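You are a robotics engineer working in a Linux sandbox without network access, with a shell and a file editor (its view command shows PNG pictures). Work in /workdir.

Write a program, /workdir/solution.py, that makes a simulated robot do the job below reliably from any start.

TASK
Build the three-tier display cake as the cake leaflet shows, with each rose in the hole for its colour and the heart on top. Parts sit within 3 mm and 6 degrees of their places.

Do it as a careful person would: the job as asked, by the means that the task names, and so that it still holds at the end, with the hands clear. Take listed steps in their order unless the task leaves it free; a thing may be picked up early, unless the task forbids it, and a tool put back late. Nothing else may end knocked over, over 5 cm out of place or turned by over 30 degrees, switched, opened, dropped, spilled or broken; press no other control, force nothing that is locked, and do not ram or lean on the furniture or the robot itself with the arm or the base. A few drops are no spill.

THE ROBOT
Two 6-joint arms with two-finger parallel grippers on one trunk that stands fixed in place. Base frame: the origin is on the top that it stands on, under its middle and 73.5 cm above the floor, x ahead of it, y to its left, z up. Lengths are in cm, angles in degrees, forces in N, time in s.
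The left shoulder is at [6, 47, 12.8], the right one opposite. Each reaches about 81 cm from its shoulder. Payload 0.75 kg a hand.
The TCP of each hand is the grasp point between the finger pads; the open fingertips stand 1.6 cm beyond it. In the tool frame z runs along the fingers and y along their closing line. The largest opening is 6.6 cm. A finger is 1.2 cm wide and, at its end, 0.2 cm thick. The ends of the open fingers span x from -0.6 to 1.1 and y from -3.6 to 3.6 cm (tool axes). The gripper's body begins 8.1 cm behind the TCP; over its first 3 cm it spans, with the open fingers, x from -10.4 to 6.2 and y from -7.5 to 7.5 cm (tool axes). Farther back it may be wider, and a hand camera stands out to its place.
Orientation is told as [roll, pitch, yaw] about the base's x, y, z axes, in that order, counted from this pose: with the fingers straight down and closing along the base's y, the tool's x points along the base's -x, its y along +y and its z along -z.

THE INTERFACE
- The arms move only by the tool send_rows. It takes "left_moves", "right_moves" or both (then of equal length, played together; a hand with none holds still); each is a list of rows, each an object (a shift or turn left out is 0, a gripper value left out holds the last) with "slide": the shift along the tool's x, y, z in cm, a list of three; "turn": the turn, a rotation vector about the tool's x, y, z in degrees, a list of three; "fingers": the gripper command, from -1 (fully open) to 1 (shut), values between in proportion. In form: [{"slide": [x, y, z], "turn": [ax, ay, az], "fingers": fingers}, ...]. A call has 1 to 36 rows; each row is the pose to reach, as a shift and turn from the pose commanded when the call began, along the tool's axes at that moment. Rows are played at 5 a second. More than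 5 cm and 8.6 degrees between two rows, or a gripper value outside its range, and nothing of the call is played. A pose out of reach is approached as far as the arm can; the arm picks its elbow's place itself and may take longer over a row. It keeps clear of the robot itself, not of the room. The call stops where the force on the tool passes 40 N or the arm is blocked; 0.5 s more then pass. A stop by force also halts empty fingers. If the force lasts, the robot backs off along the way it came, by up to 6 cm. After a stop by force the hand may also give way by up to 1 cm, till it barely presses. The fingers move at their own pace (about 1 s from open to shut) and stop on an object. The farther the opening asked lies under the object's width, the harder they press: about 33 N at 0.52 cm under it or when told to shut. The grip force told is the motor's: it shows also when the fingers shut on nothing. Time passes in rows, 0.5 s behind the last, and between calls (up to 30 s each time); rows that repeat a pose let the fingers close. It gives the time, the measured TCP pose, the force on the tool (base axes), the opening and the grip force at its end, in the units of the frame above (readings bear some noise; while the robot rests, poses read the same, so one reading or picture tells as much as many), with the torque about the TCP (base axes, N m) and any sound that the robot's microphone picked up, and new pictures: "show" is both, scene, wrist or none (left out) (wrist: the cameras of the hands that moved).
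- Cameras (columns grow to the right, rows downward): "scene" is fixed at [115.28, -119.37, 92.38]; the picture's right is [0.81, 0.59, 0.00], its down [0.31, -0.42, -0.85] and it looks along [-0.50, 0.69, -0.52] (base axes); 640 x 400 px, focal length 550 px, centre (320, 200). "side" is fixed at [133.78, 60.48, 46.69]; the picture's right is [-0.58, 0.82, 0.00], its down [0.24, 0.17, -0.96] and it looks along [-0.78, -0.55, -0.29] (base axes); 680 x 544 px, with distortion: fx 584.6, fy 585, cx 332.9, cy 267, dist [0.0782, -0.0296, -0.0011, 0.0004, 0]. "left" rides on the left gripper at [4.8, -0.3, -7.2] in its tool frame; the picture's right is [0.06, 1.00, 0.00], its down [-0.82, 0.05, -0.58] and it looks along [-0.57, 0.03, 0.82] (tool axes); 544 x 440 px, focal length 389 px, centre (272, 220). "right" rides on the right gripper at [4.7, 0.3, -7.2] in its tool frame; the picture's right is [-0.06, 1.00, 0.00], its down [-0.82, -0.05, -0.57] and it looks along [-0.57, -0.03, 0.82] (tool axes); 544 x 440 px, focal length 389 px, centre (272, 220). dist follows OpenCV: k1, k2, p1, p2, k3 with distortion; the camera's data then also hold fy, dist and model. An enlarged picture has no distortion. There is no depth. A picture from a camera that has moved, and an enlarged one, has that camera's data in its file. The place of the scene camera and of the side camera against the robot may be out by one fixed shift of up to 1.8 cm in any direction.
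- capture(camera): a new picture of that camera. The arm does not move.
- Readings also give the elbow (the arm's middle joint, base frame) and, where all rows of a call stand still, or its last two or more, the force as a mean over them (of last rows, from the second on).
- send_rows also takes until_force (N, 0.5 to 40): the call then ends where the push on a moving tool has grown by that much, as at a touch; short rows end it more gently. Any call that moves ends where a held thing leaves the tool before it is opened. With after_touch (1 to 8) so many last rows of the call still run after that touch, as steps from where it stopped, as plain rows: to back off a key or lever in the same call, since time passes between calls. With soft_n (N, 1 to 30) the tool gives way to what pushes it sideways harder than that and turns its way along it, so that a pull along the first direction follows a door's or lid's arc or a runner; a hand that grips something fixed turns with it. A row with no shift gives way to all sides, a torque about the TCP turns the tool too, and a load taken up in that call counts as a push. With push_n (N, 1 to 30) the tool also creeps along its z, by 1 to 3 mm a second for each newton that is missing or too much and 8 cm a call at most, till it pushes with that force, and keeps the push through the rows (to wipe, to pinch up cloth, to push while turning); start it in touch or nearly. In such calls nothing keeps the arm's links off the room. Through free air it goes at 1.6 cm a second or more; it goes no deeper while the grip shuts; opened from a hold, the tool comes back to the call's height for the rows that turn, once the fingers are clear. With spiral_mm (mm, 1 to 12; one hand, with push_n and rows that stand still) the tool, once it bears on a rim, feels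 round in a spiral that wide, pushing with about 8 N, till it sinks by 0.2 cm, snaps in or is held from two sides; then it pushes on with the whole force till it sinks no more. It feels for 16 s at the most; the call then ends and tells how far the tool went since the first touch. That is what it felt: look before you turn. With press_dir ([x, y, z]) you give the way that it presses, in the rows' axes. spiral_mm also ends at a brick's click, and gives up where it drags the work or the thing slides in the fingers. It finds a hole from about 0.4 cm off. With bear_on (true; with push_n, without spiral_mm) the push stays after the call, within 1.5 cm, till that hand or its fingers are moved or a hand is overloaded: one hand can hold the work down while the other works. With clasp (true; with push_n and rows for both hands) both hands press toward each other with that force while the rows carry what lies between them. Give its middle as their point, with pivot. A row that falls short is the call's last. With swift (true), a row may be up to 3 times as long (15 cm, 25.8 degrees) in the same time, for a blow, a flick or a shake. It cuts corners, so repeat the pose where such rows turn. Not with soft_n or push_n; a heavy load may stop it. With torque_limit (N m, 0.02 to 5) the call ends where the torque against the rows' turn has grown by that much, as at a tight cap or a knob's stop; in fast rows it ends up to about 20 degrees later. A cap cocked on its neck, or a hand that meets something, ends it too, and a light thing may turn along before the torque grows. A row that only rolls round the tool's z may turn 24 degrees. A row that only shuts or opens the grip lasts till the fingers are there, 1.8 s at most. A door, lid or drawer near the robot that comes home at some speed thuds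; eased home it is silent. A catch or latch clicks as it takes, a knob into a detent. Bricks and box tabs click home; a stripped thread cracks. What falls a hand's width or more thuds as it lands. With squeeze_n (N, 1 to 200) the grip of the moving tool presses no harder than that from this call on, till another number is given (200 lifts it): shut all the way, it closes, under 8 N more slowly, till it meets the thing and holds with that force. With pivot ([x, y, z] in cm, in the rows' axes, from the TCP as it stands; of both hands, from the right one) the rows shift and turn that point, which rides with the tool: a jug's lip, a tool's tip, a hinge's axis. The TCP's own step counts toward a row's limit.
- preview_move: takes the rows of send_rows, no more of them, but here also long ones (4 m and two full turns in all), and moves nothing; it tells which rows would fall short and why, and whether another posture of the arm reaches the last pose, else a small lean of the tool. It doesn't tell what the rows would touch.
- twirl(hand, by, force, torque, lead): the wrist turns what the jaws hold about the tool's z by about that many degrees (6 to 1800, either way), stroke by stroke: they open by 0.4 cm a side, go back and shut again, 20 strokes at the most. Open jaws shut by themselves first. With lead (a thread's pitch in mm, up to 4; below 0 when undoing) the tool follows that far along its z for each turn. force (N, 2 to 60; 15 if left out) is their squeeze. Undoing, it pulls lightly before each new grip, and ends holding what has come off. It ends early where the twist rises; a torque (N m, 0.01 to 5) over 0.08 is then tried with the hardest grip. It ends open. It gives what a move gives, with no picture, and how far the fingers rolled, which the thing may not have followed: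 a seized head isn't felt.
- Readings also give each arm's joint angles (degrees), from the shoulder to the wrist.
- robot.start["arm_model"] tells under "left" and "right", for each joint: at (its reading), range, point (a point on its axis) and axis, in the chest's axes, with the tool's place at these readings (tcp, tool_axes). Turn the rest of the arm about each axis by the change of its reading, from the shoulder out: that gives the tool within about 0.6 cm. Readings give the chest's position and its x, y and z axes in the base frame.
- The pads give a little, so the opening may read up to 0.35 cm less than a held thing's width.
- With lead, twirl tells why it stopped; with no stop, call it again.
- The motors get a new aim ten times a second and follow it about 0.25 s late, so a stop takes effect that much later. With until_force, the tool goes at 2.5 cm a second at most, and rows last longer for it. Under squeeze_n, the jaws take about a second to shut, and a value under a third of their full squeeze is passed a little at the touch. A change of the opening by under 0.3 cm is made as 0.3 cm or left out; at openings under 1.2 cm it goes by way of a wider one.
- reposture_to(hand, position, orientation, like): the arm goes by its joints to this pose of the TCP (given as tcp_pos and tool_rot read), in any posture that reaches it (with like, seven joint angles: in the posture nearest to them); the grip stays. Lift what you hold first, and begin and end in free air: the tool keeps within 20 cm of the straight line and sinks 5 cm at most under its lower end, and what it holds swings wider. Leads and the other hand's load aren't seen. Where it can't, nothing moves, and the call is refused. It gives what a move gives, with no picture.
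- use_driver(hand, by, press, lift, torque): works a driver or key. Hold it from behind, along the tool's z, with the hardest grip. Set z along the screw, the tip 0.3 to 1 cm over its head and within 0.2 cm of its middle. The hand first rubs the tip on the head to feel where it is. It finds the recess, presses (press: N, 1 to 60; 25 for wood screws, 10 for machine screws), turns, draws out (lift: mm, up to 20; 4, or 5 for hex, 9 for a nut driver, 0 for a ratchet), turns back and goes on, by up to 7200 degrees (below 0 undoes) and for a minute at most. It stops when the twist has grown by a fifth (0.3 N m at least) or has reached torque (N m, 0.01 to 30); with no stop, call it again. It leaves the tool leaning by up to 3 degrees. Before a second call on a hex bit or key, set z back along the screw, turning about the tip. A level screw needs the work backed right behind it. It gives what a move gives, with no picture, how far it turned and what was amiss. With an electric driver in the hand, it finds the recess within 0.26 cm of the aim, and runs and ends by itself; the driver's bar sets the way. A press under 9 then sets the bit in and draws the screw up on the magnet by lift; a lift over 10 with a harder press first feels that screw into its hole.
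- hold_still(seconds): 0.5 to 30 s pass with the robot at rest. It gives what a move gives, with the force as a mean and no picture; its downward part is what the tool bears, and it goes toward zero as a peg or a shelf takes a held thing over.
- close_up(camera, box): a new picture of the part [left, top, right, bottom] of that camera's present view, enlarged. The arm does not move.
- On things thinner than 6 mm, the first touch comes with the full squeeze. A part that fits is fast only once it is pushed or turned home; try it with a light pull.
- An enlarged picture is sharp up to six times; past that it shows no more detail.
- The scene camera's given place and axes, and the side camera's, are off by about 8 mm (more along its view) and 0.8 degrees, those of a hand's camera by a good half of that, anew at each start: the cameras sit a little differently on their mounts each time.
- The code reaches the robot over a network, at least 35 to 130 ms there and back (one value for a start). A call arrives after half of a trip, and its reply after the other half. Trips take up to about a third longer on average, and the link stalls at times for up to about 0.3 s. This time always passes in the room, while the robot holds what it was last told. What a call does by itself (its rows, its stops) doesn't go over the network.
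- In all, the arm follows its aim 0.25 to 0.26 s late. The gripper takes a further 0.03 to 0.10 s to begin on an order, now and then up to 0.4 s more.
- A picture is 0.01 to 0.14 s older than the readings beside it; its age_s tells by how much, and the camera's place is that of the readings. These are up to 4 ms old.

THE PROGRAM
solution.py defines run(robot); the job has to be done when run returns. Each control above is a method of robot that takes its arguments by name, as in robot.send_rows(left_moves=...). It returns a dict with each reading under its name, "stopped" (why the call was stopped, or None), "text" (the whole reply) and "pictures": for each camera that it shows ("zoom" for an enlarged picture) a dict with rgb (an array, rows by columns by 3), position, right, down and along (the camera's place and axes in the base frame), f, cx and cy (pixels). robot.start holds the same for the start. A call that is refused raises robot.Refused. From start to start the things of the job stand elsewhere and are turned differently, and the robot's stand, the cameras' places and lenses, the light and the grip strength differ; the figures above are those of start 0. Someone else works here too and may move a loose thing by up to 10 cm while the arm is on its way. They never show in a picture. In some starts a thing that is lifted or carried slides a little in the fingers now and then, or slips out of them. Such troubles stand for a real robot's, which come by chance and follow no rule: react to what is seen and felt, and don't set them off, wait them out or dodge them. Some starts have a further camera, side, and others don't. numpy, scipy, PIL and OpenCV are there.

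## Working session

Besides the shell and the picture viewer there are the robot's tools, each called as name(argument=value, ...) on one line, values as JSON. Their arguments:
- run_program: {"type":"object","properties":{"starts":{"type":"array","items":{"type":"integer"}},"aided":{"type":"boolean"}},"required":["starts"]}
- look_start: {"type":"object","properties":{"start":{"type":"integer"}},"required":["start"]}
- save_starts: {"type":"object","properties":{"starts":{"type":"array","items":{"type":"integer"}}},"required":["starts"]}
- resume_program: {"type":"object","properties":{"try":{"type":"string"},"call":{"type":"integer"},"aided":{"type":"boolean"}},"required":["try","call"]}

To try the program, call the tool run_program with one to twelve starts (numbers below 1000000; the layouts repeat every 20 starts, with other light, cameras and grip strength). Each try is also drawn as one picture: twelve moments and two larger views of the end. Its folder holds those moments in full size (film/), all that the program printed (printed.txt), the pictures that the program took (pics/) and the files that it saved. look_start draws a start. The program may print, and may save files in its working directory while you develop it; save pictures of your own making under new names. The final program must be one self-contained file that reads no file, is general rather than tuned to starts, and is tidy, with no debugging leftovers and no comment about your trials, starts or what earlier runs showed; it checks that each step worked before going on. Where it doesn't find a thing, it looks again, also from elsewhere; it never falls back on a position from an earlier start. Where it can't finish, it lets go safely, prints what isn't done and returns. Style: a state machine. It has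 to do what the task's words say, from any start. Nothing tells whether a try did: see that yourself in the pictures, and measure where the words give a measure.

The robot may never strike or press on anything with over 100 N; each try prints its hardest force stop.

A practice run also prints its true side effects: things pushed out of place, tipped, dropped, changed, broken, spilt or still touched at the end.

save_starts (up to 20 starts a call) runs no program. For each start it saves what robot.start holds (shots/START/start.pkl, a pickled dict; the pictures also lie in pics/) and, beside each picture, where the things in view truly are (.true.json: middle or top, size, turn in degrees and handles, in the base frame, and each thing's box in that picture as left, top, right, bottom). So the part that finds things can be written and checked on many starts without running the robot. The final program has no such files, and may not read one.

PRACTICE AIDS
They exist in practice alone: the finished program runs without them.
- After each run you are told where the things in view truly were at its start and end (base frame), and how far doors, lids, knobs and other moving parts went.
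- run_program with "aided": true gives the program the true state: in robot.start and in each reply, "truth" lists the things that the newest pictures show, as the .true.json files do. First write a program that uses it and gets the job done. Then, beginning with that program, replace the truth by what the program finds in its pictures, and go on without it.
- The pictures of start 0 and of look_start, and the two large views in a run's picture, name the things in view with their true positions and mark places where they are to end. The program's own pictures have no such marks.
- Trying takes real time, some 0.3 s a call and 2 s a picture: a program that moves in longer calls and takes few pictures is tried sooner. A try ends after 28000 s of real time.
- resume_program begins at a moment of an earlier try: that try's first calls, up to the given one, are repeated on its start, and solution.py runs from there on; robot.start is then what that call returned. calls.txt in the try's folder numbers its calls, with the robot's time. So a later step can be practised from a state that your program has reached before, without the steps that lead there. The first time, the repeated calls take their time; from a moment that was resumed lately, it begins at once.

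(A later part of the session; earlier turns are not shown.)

View /workdir/v/a.png

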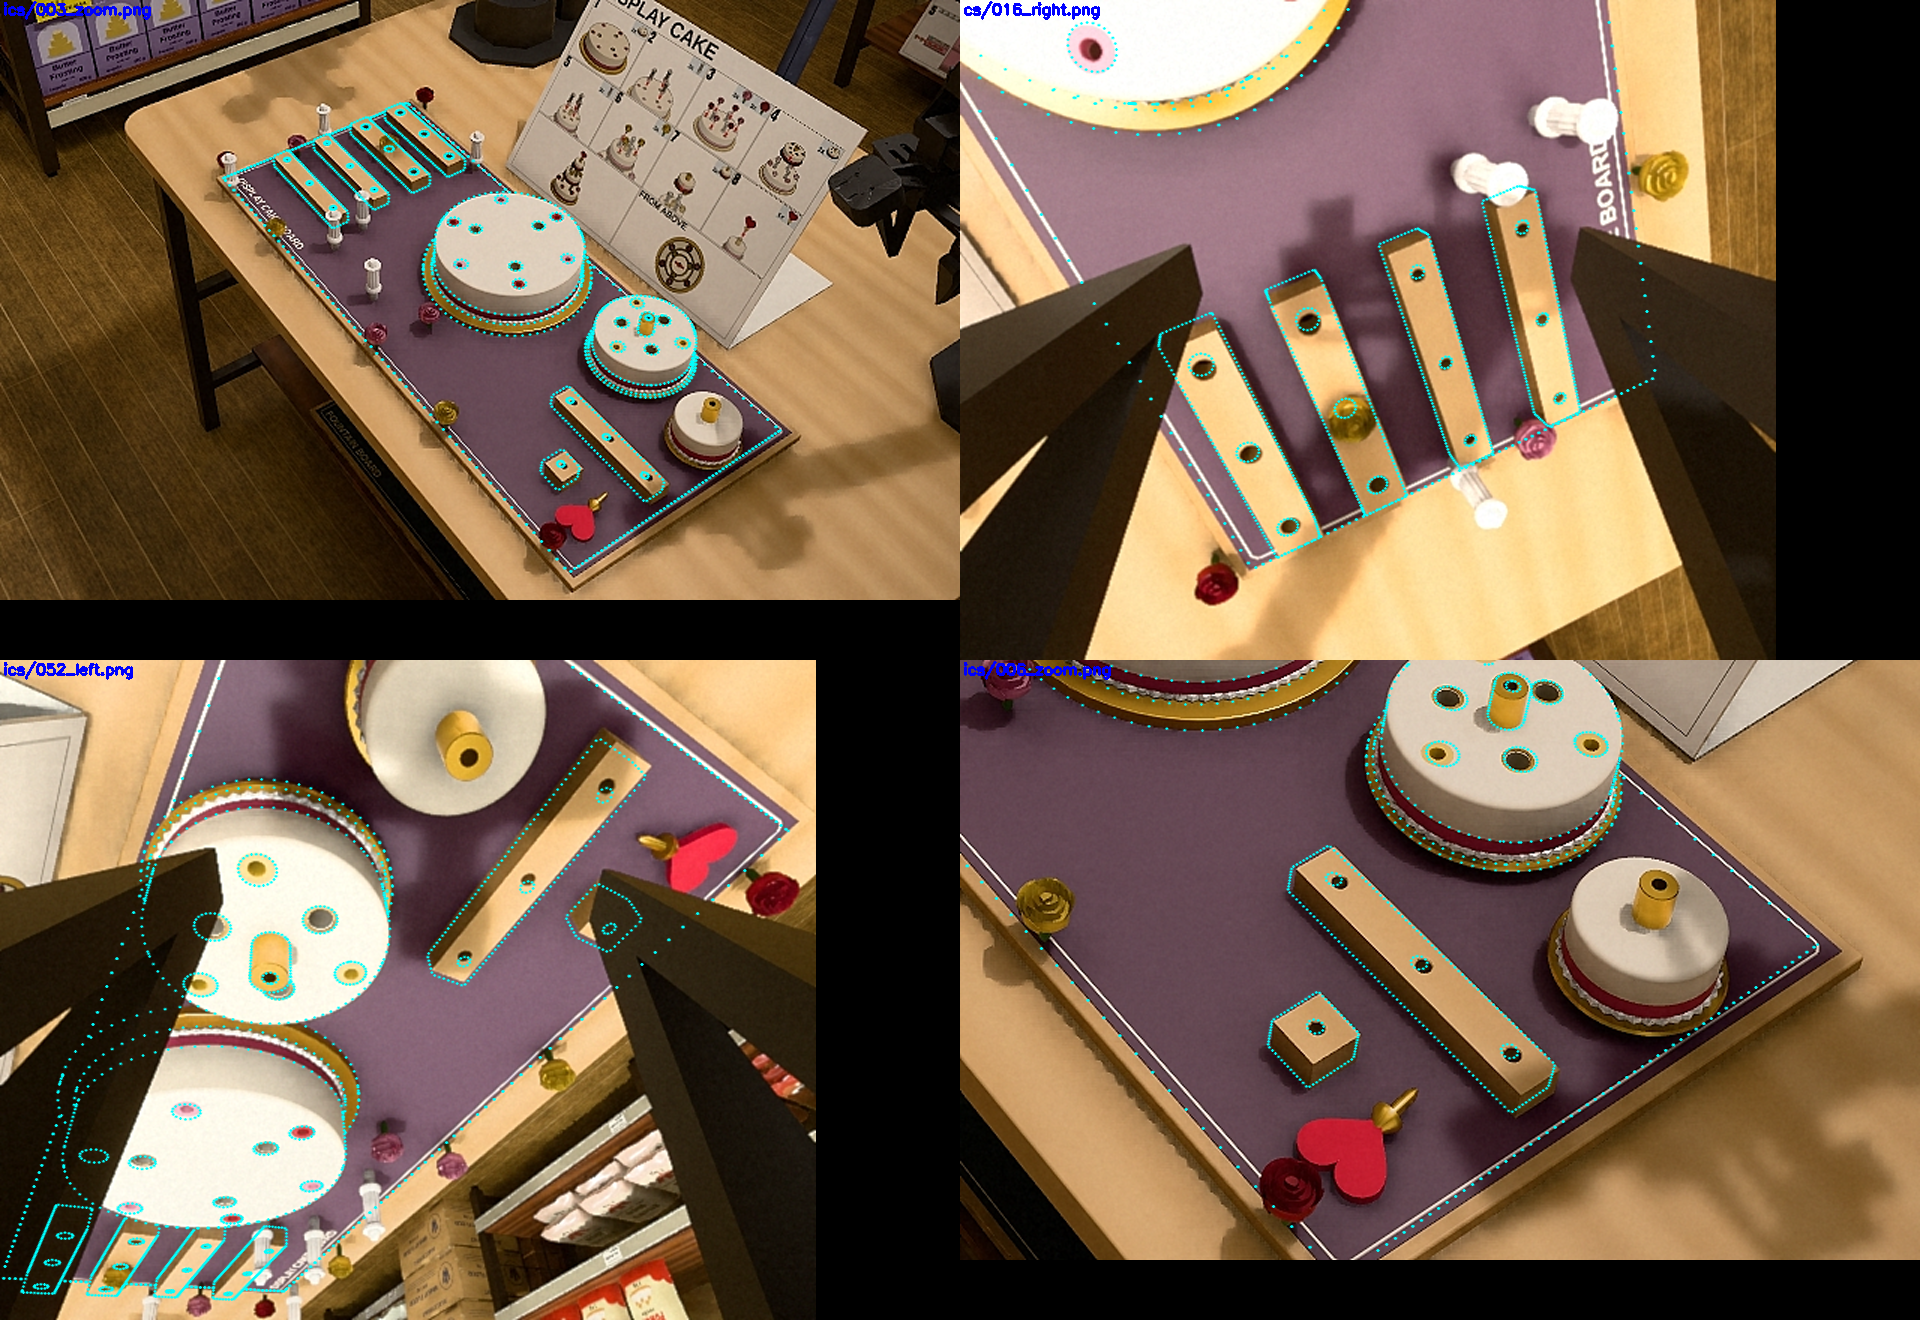

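```bash
cd /workdir && ls -la . src lab exp && cat src/00_head.py src/10_shapes.py
```

```text
.:
total 212
drwxr-xr-x 10 agent agent  4096 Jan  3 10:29 .
drwxr-xr-x 22 root  root   4096 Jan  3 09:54 ..
-rw-r--r--  1 agent agent 59031 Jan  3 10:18 ba1.pkl
-rw-r--r--  1 agent agent  3297 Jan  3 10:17 ba1.py
-rw-r--r--  1 agent agent 59065 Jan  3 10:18 ba2.pkl
-rw-r--r--  1 agent agent  1359 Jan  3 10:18 ba2.py
-rw-r--r--  1 agent agent  1180 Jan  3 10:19 ba3.py
-rw-r--r--  1 agent agent  1249 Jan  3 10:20 ba4.py
-rw-r--r--  1 agent agent  1653 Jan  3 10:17 cams.py
-rw-r--r--  1 agent agent  1177 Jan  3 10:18 em1.py
-rw-r--r--  1 agent agent  3117 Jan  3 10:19 em2.py
drwxr-xr-x  2 agent agent  4096 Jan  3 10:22 exp
drwxr-xr-x  2 agent agent  4096 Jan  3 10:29 lab
-rw-r--r--  1 agent agent   654 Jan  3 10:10 mont.py
drwxr-xr-x  2 agent agent  4096 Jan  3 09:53 pics
drwxr-xr-x 10 agent agent  4096 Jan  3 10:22 runs
drwxr-xr-x 22 agent agent  4096 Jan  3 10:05 shots
-rw-r--r--  1 agent agent  5753 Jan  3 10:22 solution.py
drwxr-xr-x  2 agent agent  4096 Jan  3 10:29 src
drwxr-xr-x  3 agent agent  4096 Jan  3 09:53 start0
-rw-r--r--  1 agent agent   573 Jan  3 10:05 tab.py
-rw-r--r--  1 agent agent   814 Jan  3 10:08 tab2.py
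-rw-r--r--  1 agent agent  1369 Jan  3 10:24 unwarp.py
drwxr-xr-x  2 agent agent  4096 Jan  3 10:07 v

exp:
total 28
drwxr-xr-x  2 agent agent 4096 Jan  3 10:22 .
drwxr-xr-x 10 agent agent 4096 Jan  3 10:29 ..
-rw-r--r--  1 agent agent 4593 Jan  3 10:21 base.py
-rw-r--r--  1 agent agent 1005 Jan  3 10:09 e1.py
-rw-r--r--  1 agent agent 1575 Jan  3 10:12 e2.py
-rw-r--r--  1 agent agent 1160 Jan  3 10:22 e3.py

lab:
total 28
drwxr-xr-x  2 agent agent 4096 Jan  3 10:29 .
drwxr-xr-x 10 agent agent 4096 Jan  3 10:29 ..
-rw-r--r--  1 agent agent 4625 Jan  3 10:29 kit.py
-rw-r--r--  1 agent agent 4244 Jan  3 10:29 lib.py
-rw-r--r--  1 agent agent  734 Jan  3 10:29 m1.py

src:
total 24
drwxr-xr-x  2 agent agent 4096 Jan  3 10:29 .
drwxr-xr-x 10 agent agent 4096 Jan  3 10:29 ..
-rw-r--r--  1 agent agent 3122 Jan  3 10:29 00_head.py
-rw-r--r--  1 agent agent 7133 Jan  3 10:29 10_shapes.py
-rw-r--r--  1 agent agent 3813 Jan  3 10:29 30_views.py
"""Builds the three-tier display cake as its leaflet shows.

Lengths are in cm and angles in degrees, unless a name says otherwise.  A pose is a 4 x 4 matrix.
"""
import base64
import itertools
import zlib

import cv2
import numpy as np
from scipy.spatial import ConvexHull
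from scipy.spatial.transform import Rotation

cv2.setNumThreads(1)
UP = np.array([0.0, 0.0, 1.0])


# ---------------------------------------------------------------------------------------------- poses

def unit(v):
    v = np.asarray(v, float)
    return v / np.maximum(np.linalg.norm(v, axis=-1, keepdims=True), 1e-12)


def length(v):
    return np.linalg.norm(v, axis=-1)


def angle_between(a, b):
    return np.degrees(np.arccos(np.clip(np.sum(unit(a) * unit(b), -1), -1, 1)))


def wrap(angle, period=360.0):
    return (angle + period / 2) % period - period / 2


def bearing(v):
    v = np.asarray(v)
    return np.degrees(np.arctan2(v[..., 1], v[..., 0]))


def heading(angle):
    a = np.radians(angle)
    return np.stack([np.cos(a), np.sin(a), 0 * a], -1)


def spin(axis, angle):
    """Rotation matrices about the x, y or z axis (0, 1, 2)."""
    a = np.radians(angle)
    i, j = (axis + 1) % 3, (axis + 2) % 3
    m = np.zeros(np.shape(a) + (3, 3))
    m[..., axis, axis] = 1
    m[..., i, i] = m[..., j, j] = np.cos(a)
    m[..., j, i] = np.sin(a)
    m[..., i, j] = -np.sin(a)
    return m


def turn(rotvec):
    return Rotation.from_rotvec(rotvec, degrees=True).as_matrix()


def turn_of(rot):
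    return Rotation.from_matrix(rot).as_rotvec(degrees=True)


def turn_onto(a, b):
    """The shortest rotation that takes direction a to direction b."""
    axis = np.cross(unit(a), unit(b))
    if length(axis) < 1e-9:
        axis = np.cross(a, [0.6, 0.8, 0.1])
    return turn(unit(axis) * angle_between(a, b))


def pose(position=(0, 0, 0), rot=np.eye(3)):
    position, rot = np.asarray(position, float), np.asarray(rot, float)
    m = np.zeros(np.broadcast_shapes(position.shape[:-1], rot.shape[:-2]) + (4, 4))
    m[..., :3, :3], m[..., :3, 3], m[..., 3, 3] = rot, position, 1
    return m


def inverse(m):
    rot = np.swapaxes(m[..., :3, :3], -1, -2)
    return pose(-np.einsum("...ij,...j->...i", rot, m[..., :3, 3]), rot)


def apply(m, points):
    """Points (n, 3) or one point, moved by one pose or by each of several."""
    points = np.asarray(points, float)
    if points.ndim == 1:
        return m[..., :3, :3] @ points + m[..., :3, 3]
    return points @ np.swapaxes(m[..., :3, :3], -1, -2) + m[..., None, :3, 3]


def nudged(m, step, about=None):
    """The pose shifted by step[:3] and turned by step[3:] about a point (base axes)."""
    about = m[:3, 3] if about is None else about
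    rot = turn(step[3:])
    return pose(about + step[:3] + rot @ (m[:3, 3] - about), rot @ m[:3, :3])


def gap(a, b, about=None):
    """The step that nudged() needs to take pose a to pose b."""
    about = a[:3, 3] if about is None else about
    move = b @ inverse(a)
    return np.r_[apply(move, about) - about, turn_of(move[:3, :3])]


def raised(m, shift):
    m = np.array(m)
    m[..., :3, 3] += shift
    return m


# ---------------------------------------------------------------------------------------------- shapes

(OTHER, MAT, RACK, BORE, ICING, TRIM, PLATE, FOOT, KNOB, SOCKET, RED_RING, PINK_RING, YELLOW_RING,
 PILLAR, SPIGOT, CAP, RED, PINK, YELLOW, STEM, HEART, PIN, FINGER) = range(23)
LABEL_COUNT = 23
NOTHING = -1


class Shape:
    """A rigid thing made of turned profiles and convex blocks whose surfaces carry labels.

    A profile is (x, y, [(z, radius, label of the band up to the next point), ...]); a block is
    (corners, label).  For clearance the thing counts as its blocks and its drums (x, y, z0, z1, radius).
    """

    def __init__(self, profiles=(), blocks=(), drums=()):
        bands, rims, corners = [], [], []
        for x, y, points in profiles:
            rims += [(x, y, z, r) for z, r, _ in points if r > 0]
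            for (z0, r0, label), (z1, r1, _) in zip(points, points[1:]):
                bands.append((x, y, z0, r0, z1 if abs(z1 - z0) > 1e-3 else z0 + 1e-3, r1, label))
        self.bands, self.rims = np.array(bands).reshape(-1, 7), np.array(rims).reshape(-1, 4)
        self.drums = np.array(drums, float).reshape(-1, 5)
        self.blocks, edges = [], []
        for points, label in blocks:
            points = np.array(points, float)
            hull = ConvexHull(points)
            self.blocks.append((np.unique(hull.equations.round(7), axis=0), label))
            corners.append(points)
            for face, neighbours in enumerate(hull.neighbors):
                for k, other in enumerate(neighbours):
                    if other > face and hull.equations[face, :3] @ hull.equations[other, :3] < 0.999:
                        edges.append(points[np.delete(hull.simplices[face], k)])
        self.edges = np.array(edges).reshape(-1, 2, 3)
        circle = heading(np.arange(0, 360, 30))
        corners += [np.array([x, y, z]) + r * circle for x, y, z, r in self.rims]
        self.corners = np.vstack(corners)
        self.middle = (self.corners.min(0) + self.corners.max(0)) / 2
        self.radius = length(self.corners - self.middle).max()
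        self.labels = sorted({int(b) for b in self.bands[:, 6]} | {label for _, label in self.blocks})

    def cast(self, origin, rays):
        """How far each ray goes till it meets the shape, and the label that it meets."""
        far, label = np.full(len(rays), np.inf), np.full(len(rays), NOTHING)
        if len(self.bands):
            x, y, z0, r0, z1, r1, names = self.bands.T
            slope = (r1 - r0) / (z1 - z0)
            ox, oy, r = origin[0] - x, origin[1] - y, r0 + slope * (origin[2] - z0)
            dx, dy, dz = rays.T[:, :, None]
            a = dx * dx + dy * dy - (slope * dz) ** 2
            b = ox * dx + oy * dy - r * slope * dz
            with np.errstate(invalid="ignore", divide="ignore"):
                root = np.sqrt(b * b - a * (ox * ox + oy * oy - r * r))
                for t in ((-b - root) / a, (-b + root) / a):
                    z = origin[2] + t * dz
                    t = np.where((t > 0) & ((z - z0) * (z - z1) <= 0), t, np.inf)
                    first, nearest = t.argmin(1), t.min(1)
                    label = np.where(nearest < far, names[first].astype(int), label)
                    far = np.minimum(far, nearest)
        for planes, name in self.blocks:
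            rate = rays @ planes[:, :3].T
            t = -(planes[:, :3] @ origin + planes[:, 3]) / np.where(rate == 0, 1e-12, rate)
            enter = np.where(rate < 0, t, -np.inf).max(1)
            hit = (enter > 0) & (enter < np.where(rate >= 0, t, np.inf).min(1)) & (enter < far)
            far, label = np.where(hit, enter, far), np.where(hit, name, label)
        return far, label

    def curves(self, eye, spacing):
        """Points and tangents on all the curves that can be an outline as seen from the eye."""
        points, tangents = [], []
        for x, y, z, r in self.rims:
            count = int(np.clip(2 * np.pi * r / spacing, 10, 72))
            out = heading((np.arange(count) + 0.37) * 360 / count)
            points.append(np.array([x, y, z]) + r * out)
            tangents.append(out[:, [1, 0, 2]] * [-1, 1, 0])
        lines = list(self.edges)
        for x, y, z0, r0, z1, r1, _ in self.bands:
            to_eye = eye - (x, y, z0)
            cosine = (r0 + (r1 - r0) / (z1 - z0) * to_eye[2]) / max(length(to_eye[:2]), 1e-9)
            if abs(cosine) < 1 and abs(z1 - z0) > 0.01:
                for out in heading(bearing(to_eye) + np.degrees(np.arccos(cosine)) * np.array([1, -1])):
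                    lines.append((np.array([x, y, z0]) + r0 * out, np.array([x, y, z1]) + r1 * out))
        for a, b in lines:
            count = int(np.clip(length(b - a) / spacing, 1, 60))
            points.append(a + (b - a) * ((np.arange(count) + 0.5) / count)[:, None])
            tangents.append(np.tile(unit(b - a), (count, 1)))
        return np.vstack(points), np.vstack(tangents)

    def distance(self, points):
        """The distance of points from the shape, below 0 inside it."""
        nearest = np.full(points.shape[:-1], np.inf)
        for x, y, z0, z1, r in self.drums:
            out = np.hypot(points[..., 0] - x, points[..., 1] - y) - r
            above = np.abs(points[..., 2] - (z0 + z1) / 2) - (z1 - z0) / 2
            beyond = np.hypot(np.maximum(out, 0), np.maximum(above, 0))
            nearest = np.minimum(nearest, beyond + np.minimum(np.maximum(out, above), 0))
        for planes, _ in self.blocks:
            nearest = np.minimum(nearest, (points @ planes[:, :3].T + planes[:, 3]).max(-1))
        return nearest


def box(xs, ys, zs):
    return list(itertools.product(xs, ys, zs))


def disc(x, y, z, radius, label):
    return x, y, [(z + 0.004, radius, label), (z + 0.004, 0, None)]


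def three(radius, first):
    """Three places round a circle."""
    return radius * heading(first + np.array([0, 120, 240]))


class Body:
    """A shape at a pose."""

    def __init__(self, shape, at):
        self.shape, self.at = shape, at

    @property
    def middle(self):
        return apply(self.at, self.shape.middle)

    @property
    def axis(self):
        return self.at[:3, 2]

    def cast(self, origin, rays):
        far, label = np.full(len(rays), np.inf), np.full(len(rays), NOTHING)
        to_middle = self.middle - origin
        near = to_middle @ to_middle - (rays @ to_middle) ** 2 < (1.05 * self.shape.radius) ** 2
        if near.any():
            far[near], label[near] = self.shape.cast(apply(inverse(self.at), origin), rays[near] @ self.at[:3, :3])
        return far, label

    def distance(self, points):
        return self.shape.distance((points - self.at[:3, 3]) @ self.at[:3, :3])


def cast_all(bodies, origin, rays):
    """For each ray the distance, the label and the index of the first body that it meets."""
    far, label, index = np.full(len(rays), np.inf), np.full(len(rays), NOTHING), np.full(len(rays), -1)
    for i, body in enumerate(bodies):
        t, name = body.cast(origin, rays)
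        hit = t < far
        far[hit], label[hit], index[hit] = t[hit], name[hit], i
    return far, label, index
```

```bash
cd /workdir && cat src/30_views.py lab/lib.py lab/kit.py lab/m1.py
```

```text
# ---------------------------------------------------------------------------------------------- pictures

class View:
    """A picture, with the pose of its camera (axes: right, down, along)."""

    def __init__(self, picture):
        axes = np.column_stack([picture["right"], picture["down"], picture["along"]])
        self.at = pose(picture["position"], Rotation.from_matrix(axes).as_matrix())
        self.f, self.centre = picture["f"], np.array([picture["cx"], picture["cy"]]) - 0.5
        self.rgb = np.asarray(picture["rgb"])
        self.size = np.array(self.rgb.shape[1::-1])
        self.fingers = []
        self.chances = None

    @property
    def eye(self):
        return self.at[:3, 3]

    def local(self, points):
        return (points - self.eye) @ self.at[:3, :3]

    def project(self, points):
        p = self.local(points)
        return p[..., :2] / np.maximum(p[..., 2:], 1e-3) * self.f + self.centre

    def rays(self, pixels):
        flat = (np.asarray(pixels, float) - self.centre) / self.f
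        return unit(np.concatenate([flat, np.ones(flat.shape[:-1] + (1,))], -1)) @ self.at[:3, :3].T

    def shows(self, points, border=0):
        pixels = self.project(points)
        inside = ((pixels >= border) & (pixels <= self.size - 1 - border)).all(-1)
        return inside & (self.local(points)[..., 2] > 1)

    def screens(self):
        """The camera's own fingers."""
        return [Body(shape, self.at @ at) for shape, at in self.fingers]


class Outline:
    """Points on a body where the label changes in a view, with the normals in the picture."""

    def __init__(self, body, view, others=(), spacing=5.0):
        eye = apply(inverse(body.at), view.eye)
        away = max(length(eye - body.shape.middle), 0.6 * body.shape.radius)
        own, tangents = body.shape.curves(eye, spacing * away / view.f)
        seen = view.shows(apply(body.at, own), 2)
        own, tangents = own[seen], tangents[seen]
        points = apply(body.at, own)
        pixels = view.project(points)
        normals = unit(view.project(apply(body.at, own + 1e-3 * tangents)) - pixels)[:, ::-1] * [1, -1]
        sides = body.cast(view.eye, view.rays(np.vstack([pixels - 0.25 * normals, pixels + 0.25 * normals])))[1]
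        sides = np.where(sides == OTHER, NOTHING, sides).reshape(2, -1)
        normals[sides[0] < sides[1]] *= -1
        keep = sides[0] != sides[1]
        screens = [other for other in others if other is not body] + view.screens()
        if keep.any() and screens:
            count, away = keep.sum(), length(points[keep] - view.eye)
            near = np.vstack([pixels[keep] - 2 * normals[keep], pixels[keep] + 2 * normals[keep]])
            far = cast_all(screens, view.eye, view.rays(near))[0].reshape(2, count)
            keep[keep] = far.min(0) > away - 0.15 - 0.015 * away
        self.body, self.view = body, view
        self.own, self.normals = own[keep], normals[keep]
        self.inner, self.outer = sides.max(0)[keep], sides.min(0)[keep]
        self.pixels = pixels[keep]
        self.found, self.weight = self.pixels, np.zeros(len(self.own))

    def misfit(self):
        """The points, how far each lies from its edge (px), and how that changes as it moves."""
        points = apply(self.body.at, self.own)
        view = self.view
        p = view.local(points)
        error = ((view.project(points) - self.found) * self.normals).sum(1)
        sideways = (self.normals * p[:, :2]).sum(1) / p[:, 2]
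        rate = np.column_stack([self.normals, -sideways]) * (view.f / p[:, 2:]) @ view.at[:3, :3].T
        return points, error, rate


def step_rates(points, rate, about):
    """How the misfit changes with a step (as in nudged) of the points about a centre."""
    return np.hstack([rate, np.radians(np.cross(points - about, rate))])

import os
os.environ.setdefault('OPENBLAS_NUM_THREADS','1')
import sys,types,glob,json,pickle,numpy as np,cv2
sys.path.insert(0,'/workdir/lab')
np.set_printoptions(linewidth=200,suppress=True,precision=2)
def module(pat='/workdir/src/*.py'):
    S=types.ModuleType('sol'); sys.modules['sol']=S
    for f in sorted(glob.glob(pat)): exec(compile(open(f).read(),f,'exec'),S.__dict__)
    return S
S=module()
def load(f):
    j=json.load(open(f.replace('.png','.json'))); j['rgb']=cv2.imread(f)[...,::-1].copy(); v=S.View(j); v.name=f; v.told=v.at.copy(); v.j=j; return v
def wr(f,im): cv2.imwrite(f if '/' in f else '/workdir/v/'+f,np.ascontiguousarray(im[...,::-1]))
def grid(ims,cols):
    h=max(i.shape[0] for i in ims); w=max(i.shape[1] for i in ims)
    ims=[np.pad(i,((0,h-i.shape[0]),(0,w-i.shape[1]),(0,0))) for i in ims]
    ims+=[0*ims[0]]*(-len(ims)%cols)
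    return np.vstack([np.hstack(ims[i:i+cols]) for i in range(0,len(ims),cols)])
def overlay(v,bodies,k=1,crop=None,text=None,spacing=2.5):
    im=cv2.resize(v.rgb,None,fx=k,fy=k,interpolation=cv2.INTER_CUBIC)
    pts=[S.Outline(b,v,bodies,spacing).pixels for b in bodies]
    fs=v.screens(); keep=v.fingers; v.fingers=[]; pts+=[S.Outline(b,v,(),spacing).pixels for b in fs]; v.fingers=keep
    for p in pts:
        for x,y in p: cv2.circle(im,(int((x+.5)*k*16-8),int((y+.5)*k*16-8)),12,(0,255,255),-1,cv2.LINE_AA,4)
    if crop is not None: x0,y0,x1,y1=[max(0,int(c*k)) for c in crop]; im=im[y0:y1,x0:x1].copy()
    cv2.putText(im,text or getattr(v,'name','')[-16:],(3,14),0,.5,(0,0,255),2)
    return im
def raw_edges(o,reach):
    v=o.view
    if not len(o.own): return o
    if not hasattr(v,'soft'): v.soft=cv2.GaussianBlur(v.rgb,(0,0),.8)
    t=np.arange(-reach-1,reach+1.01,.5); xy=(o.pixels[:,None]+t[None,:,None]*o.normals[:,None]).astype(np.float32)
    tang=(o.normals[:,::-1]*[1,-1]).astype(np.float32)[:,None]
    pr=sum(cv2.remap(v.soft,*(xy+s*tang).transpose(2,0,1).copy(),cv2.INTER_LINEAR,borderMode=cv2.BORDER_REPLICATE).astype(np.float32) for s in(-1,0,1))/3
    d=pr[:,2:]-pr[:,:-2]; t=t[1:-1]
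    lum=d.mean(2,keepdims=True); g=np.sqrt((lum[...,0]*.8)**2+4*((d-lum)**2).sum(2))
    if o.body.shape.labels[:2]==[0,1]:   # mat edge: purple to wood
        m=(o.inner==S.MAT); g[m]=np.maximum((d[m]@[1,.6,-1.1]),0)
    peak=np.zeros_like(g); peak[:,1:-1]=np.where((g[:,1:-1]>=g[:,2:])&(g[:,1:-1]>g[:,:-2]),g[:,1:-1],0)
    i=np.clip((np.sqrt(peak)*np.exp(-.5*(t/(.7*reach))**2)).argmax(1),1,len(t)-2); n=np.arange(len(i))
    a,b,c=g[n,i-1],g[n,i],g[n,i+1]; off=np.clip(.5*(a-c)/(a-2*b+c-1e-6),-1,1)*.5
    o.found=o.pixels+(t[i]+off)[:,None]*o.normals
    w=np.clip((peak[n,i]-2.5)/8,0,1)
    w*=np.where(np.isin(o.inner,(S.RED,S.PINK,S.YELLOW)),.3,1)*np.where((o.inner==S.PLATE)&(o.outer==S.TRIM)|(o.inner==S.TRIM)&(o.outer==-1),.15,1)*np.where(o.inner==S.RACK,.5,1)
    o.weight=w; return o
def adjust(views,bodies,free,priors,reaches,edges=raw_edges,spacing=6,only=None):
    """free: list of views/bodies; priors: id->(pose,sigma6 or info)"""
    idx={id(x):6*i for i,x in enumerate(free)}; n=6*len(free)
    cen=lambda x:x.middle if isinstance(x,S.Body) else x.eye
    for reach in reaches:
        O=[edges(S.Outline(b,v,bodies,spacing),reach) for v in views for b in (only or bodies) if (id(v) in idx or id(b) in idx) and (v.shows(S.apply(b.at,b.shape.corners),-40).any() or b.shape.radius>9)]
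        O=[o for o in O if len(o.own)]
        for it in range(4):
            H=np.eye(n)*1e-6; g=np.zeros(n); sc=max(.7,reach*(.5,.35,.25,.2)[it])
            for o in O:
                pts,e,r=o.misfit(); w=o.weight/(1+(e/sc)**2)**2/sc**2; J=[];I=[]
                for x,s in((o.body,1),(o.view,-1)):
                    if id(x) in idx: J.append(s*S.step_rates(pts,r,cen(x))); I+=range(idx[id(x)],idx[id(x)]+6)
                J=np.hstack(J); H[np.ix_(I,I)]+=J.T@(J*w[:,None]); g[I]+=J.T@(w*e)
            H0=H.copy()
            for x in free:
                i=idx[id(x)]; T,sg=priors[id(x)]; W=np.diag(1/np.array(sg,float)**2) if np.ndim(sg)==1 else sg
                H[i:i+6,i:i+6]+=W; g[i:i+6]+=W@-S.gap(x.at,T,cen(x))
            d=-np.linalg.solve(H,g)
            for x in free: i=idx[id(x)]; x.at=S.nudged(x.at,d[i:i+6],cen(x))
    return O,H0
# parametric kit, for measuring
import numpy as np
P=dict(
 mx0=-9.9,mx1=21.0,my=36.4,bw=.7,
 ax=-6.3,bx=-.3,cx=6.2,dx=12.7,ex=7.8,fx=14.3,ry=27.,ey=27.,fy=27.,pitch=6.,pw=1.45,rw=1.2,pl=7.8,rl=7.7,fw=1.4,pz=3.05,rz=3.0,fz=3.2,pb=.62,rb=.38,
 b_ice=9.25,b_top=5.8,b_plate=10.6,b_pz=.8,b_rib=2.25,b_pil=4.58,b_rose=7.5,round=.5,ring=.8,sock=.8,
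 m_ice=5.8,m_top=5.1,m_plate=6.4,m_pz=1.05,m_rib=2.45,m_pil=2.82,m_rose=4.3,m_knob=7.3,knob=.9,
 t_ice=3.8,t_top=4.6,t_plate=4.4,t_knob=6.8,t_rib=2.45,foot=.95,foot0=.85,footz=.75,kb=.35,
 p_r0=.4,p_z1=.35,p_r1=.57,p_z2=1.8,p_rc=1.,p_z3=2.15,p_z4=2.45,p_r4=.76,p_z5=5.35,p_r5=.7,p_z6=5.5,p_z7=5.8,p_r7=.55,p_z8=6.05,p_r9=.28,p_z9=6.5,
 r_r0=.12,r_z1=.4,r_r1=.3,r_z2=1.6,r_r2=.7,r_z3=1.95,r_r3=1.05,r_r4=1.22,r_r5=1.3,r_r6=1.0,r_z6=3.5,r_z7=3.68,
 h_z2=1.8,h_r2=.75,h_z3=2.05,h_z4=2.7,h_r4=.4,h_t=.35,h_z0=2.45,h_cx=1.0,h_cz=5.15,h_r=1.15,h_bx=1.45,h_bz=3.75,h_x0=.1,
 f_a=.72,f_b=-.23,f_t=.15,f_in=.43,f_out=2.0,f_xa=3.0,f_xb=-1.03,
)
import os,json
if os.path.exists('/workdir/lab/kit.json'): P.update(json.load(open('/workdir/lab/kit.json')))
def build(S,P,which=None):
    class p: pass
    p.__dict__; [setattr(p,k,v) for k,v in P.items()]
    o={}
    def board():
        bl=[(S.box((p.mx0-p.bw,p.mx1+p.bw),(-p.my-p.bw,p.my+p.bw),(0,1.19)),S.OTHER),(S.box((p.mx0,p.mx1),(-p.my,p.my),(1.19,1.2)),S.MAT)]; pr=[]
        for x,y,w,l,z,b in((p.ax,-p.ry,p.pw,p.pl,p.pz,p.pb),(p.bx,-p.ry,p.pw,p.pl,p.pz,p.pb),(p.cx,-p.ry,p.rw,p.rl,p.rz,p.rb),(p.dx,-p.ry,p.rw,p.rl,p.rz,p.rb),(p.ex,p.ey,p.rw,p.rl,p.rz,p.rb)):
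            bl.append((S.box((x-w,x+w),(y-l,y+l),(1.2,z)),S.RACK)); pr+=[S.disc(x,y+k*p.pitch,z,b,S.BORE) for k in(-1,0,1)]
        bl.append((S.box((p.fx-p.fw,p.fx+p.fw),(p.fy-p.fw,p.fy+p.fw),(1.2,p.fz)),S.RACK)); pr.append(S.disc(p.fx,p.fy,p.fz,p.rb,S.BORE))
        return S.Shape(pr,bl)
    def tier(z0,pz,plate,ice,rib,top,knob,feet,rings):
        q=p.round
        pr=[(0,0,[(z0,0,S.PLATE),(z0,plate-(.25 if feet else 0),S.PLATE),(pz-.1,plate,S.PLATE),(pz,plate,S.PLATE),(pz+.001,ice+.28,S.TRIM),(pz+.3,ice+.28,S.TRIM),(pz+.45,ice+.02,S.TRIM),(rib,ice+.02,S.ICING),(top-q,ice,S.ICING),(top-.29*q,ice-.29*q,S.ICING),(top,ice-q,S.ICING),(top,0,None)])]
        dr=[(0,0,z0,pz+.3,plate),(0,0,pz,top,ice)]
        if knob: pr+=[(0,0,[(top,p.knob,S.KNOB),(knob,p.knob,S.KNOB),(knob,0,None)]),S.disc(0,0,knob,p.kb,S.BORE)]; dr.append((0,0,top,knob,p.knob))
        if feet: pr+=[(x,y,[(0,0,S.FOOT),(0,p.foot0,S.FOOT),(z0,p.foot,None)]) for x,y,_ in S.three(feet,180)]
        for r,a,l in rings: pr+=[S.disc(x,y,top,p.sock if l==S.SOCKET else p.ring,l) for x,y,_ in S.three(r,a)]
        return S.Shape(pr,(),dr)
    def rose(l): return S.Shape([(0,0,[(0,0,S.STEM),(0,p.r_r0,S.STEM),(p.r_z1,p.r_r1,S.STEM),(p.r_z2,p.r_r1,S.STEM),(p.r_z2,p.r_r2,S.STEM),(p.r_z3,p.r_r3,l),(2.35,p.r_r4,l),(3.05,p.r_r5,l),(p.r_z6,p.r_r6,l),(p.r_z7,.4,l),(p.r_z7,0,None)])],(),[(0,0,0,1.6,.3),(0,0,1.6,3.7,1.3)])
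    def heart():
        half=[(p.h_x0,p.h_z0),(p.h_bx,p.h_bz)]+[(p.h_cx+p.h_r*np.cos(a),p.h_cz+p.h_r*np.sin(a)) for a in np.radians([-25,0,25,50,75,100,125,150])]+[(-p.h_x0,p.h_z0)]
        return S.Shape([(0,0,[(0,0,S.PIN),(0,.12,S.PIN),(.4,.3,S.PIN),(p.h_z2,.3,S.PIN),(p.h_z2,p.h_r2,S.PIN),(p.h_z3,p.h_r2,S.PIN),(p.h_z4,p.h_r4,S.PIN),(p.h_z4,0,None)])],
            [([(t,s*y,z) for y,z in half for t in(-p.h_t,p.h_t)],S.HEART) for s in(1,-1)],[(0,0,0,1.8,.3),(0,0,1.8,2.7,.75)])
    def finger(s): return S.Shape((),[([(x,s*y,1.6) for x in(p.f_a,p.f_b) for y in(0,p.f_t)]+[(x,s*y,-4.55) for x in(p.f_xa,p.f_xb) for y in(p.f_in,p.f_out)],S.FINGER)])
    mk=dict(board=board,
      bottom=lambda:tier(0,p.b_pz,p.b_plate,p.b_ice,p.b_rib,p.b_top,0,0,((p.b_pil,180,S.SOCKET),(p.b_rose,180,S.RED_RING),(p.b_rose,0,S.PINK_RING))),
      middle=lambda:tier(p.footz,p.m_pz,p.m_plate,p.m_ice,p.m_rib,p.m_top,p.m_knob,p.b_pil,((p.m_pil,180,S.SOCKET),(p.m_rose,0,S.YELLOW_RING))),
      top=lambda:tier(p.footz,p.m_pz,p.t_plate,p.t_ice,p.t_rib,p.t_top,p.t_knob,p.m_pil,()),
      pillar=lambda:S.Shape([(0,0,[(0,0,S.SPIGOT),(0,p.p_r0,S.SPIGOT),(p.p_z1,p.p_r1,S.SPIGOT),(p.p_z2,p.p_r1,S.PILLAR),(p.p_z2,p.p_rc,S.PILLAR),(p.p_z3,p.p_rc,S.PILLAR),(p.p_z4,p.p_r4,S.PILLAR),(p.p_z5,p.p_r5,S.PILLAR),(p.p_z6,p.p_rc,S.PILLAR),(p.p_z7,p.p_rc,S.PILLAR),(p.p_z7,p.p_r7,S.CAP),(p.p_z8,p.p_r7,S.CAP),(p.p_z9,p.p_r9,S.CAP),(p.p_z9,0,None)])],(),[(0,0,0,6.5,.6),(0,0,1.8,5.8,1.)]),
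      red=lambda:rose(S.RED),pink=lambda:rose(S.PINK),yellow=lambda:rose(S.YELLOW),heart=heart,fingerp=lambda:finger(1),fingerm=lambda:finger(-1))
    return {k:f() for k,f in mk.items() if which is None or k in which}
from lib import *
import kit
K=kit.build(S,kit.P)
res=pickle.load(open('/workdir/ba2.pkl','rb'))
ims=[]
for f in('runs/005_start7/pics/003_zoom.png','runs/005_start7/pics/016_right.png','runs/005_start7/pics/052_left.png','runs/005_start7/pics/006_zoom.png'):
    v=load(f); r=res.get(f)
    if r: v.at=S.nudged(v.at,np.r_[r['x'][:3],np.degrees(r['x'][3:])])
    else: continue
    B=[S.Body(K['board'],S.pose([*r['off'],0])),S.Body(K['bottom'],S.pose([*r['B'][:2],1.2],S.spin(2,r['B'][2]-90))),S.Body(K['middle'],S.pose([*r['M'][:2],1.2],S.spin(2,r['M'][2]-90)))]
    import time; t=time.time()
    adjust([v],B,[v],{id(v):(v.at,[2,2,2,4,4,4])},[8,5,3]); print(time.time()-t)
    ims.append(overlay(v,B,1.5))
wr('a.png',grid(ims,2))
```

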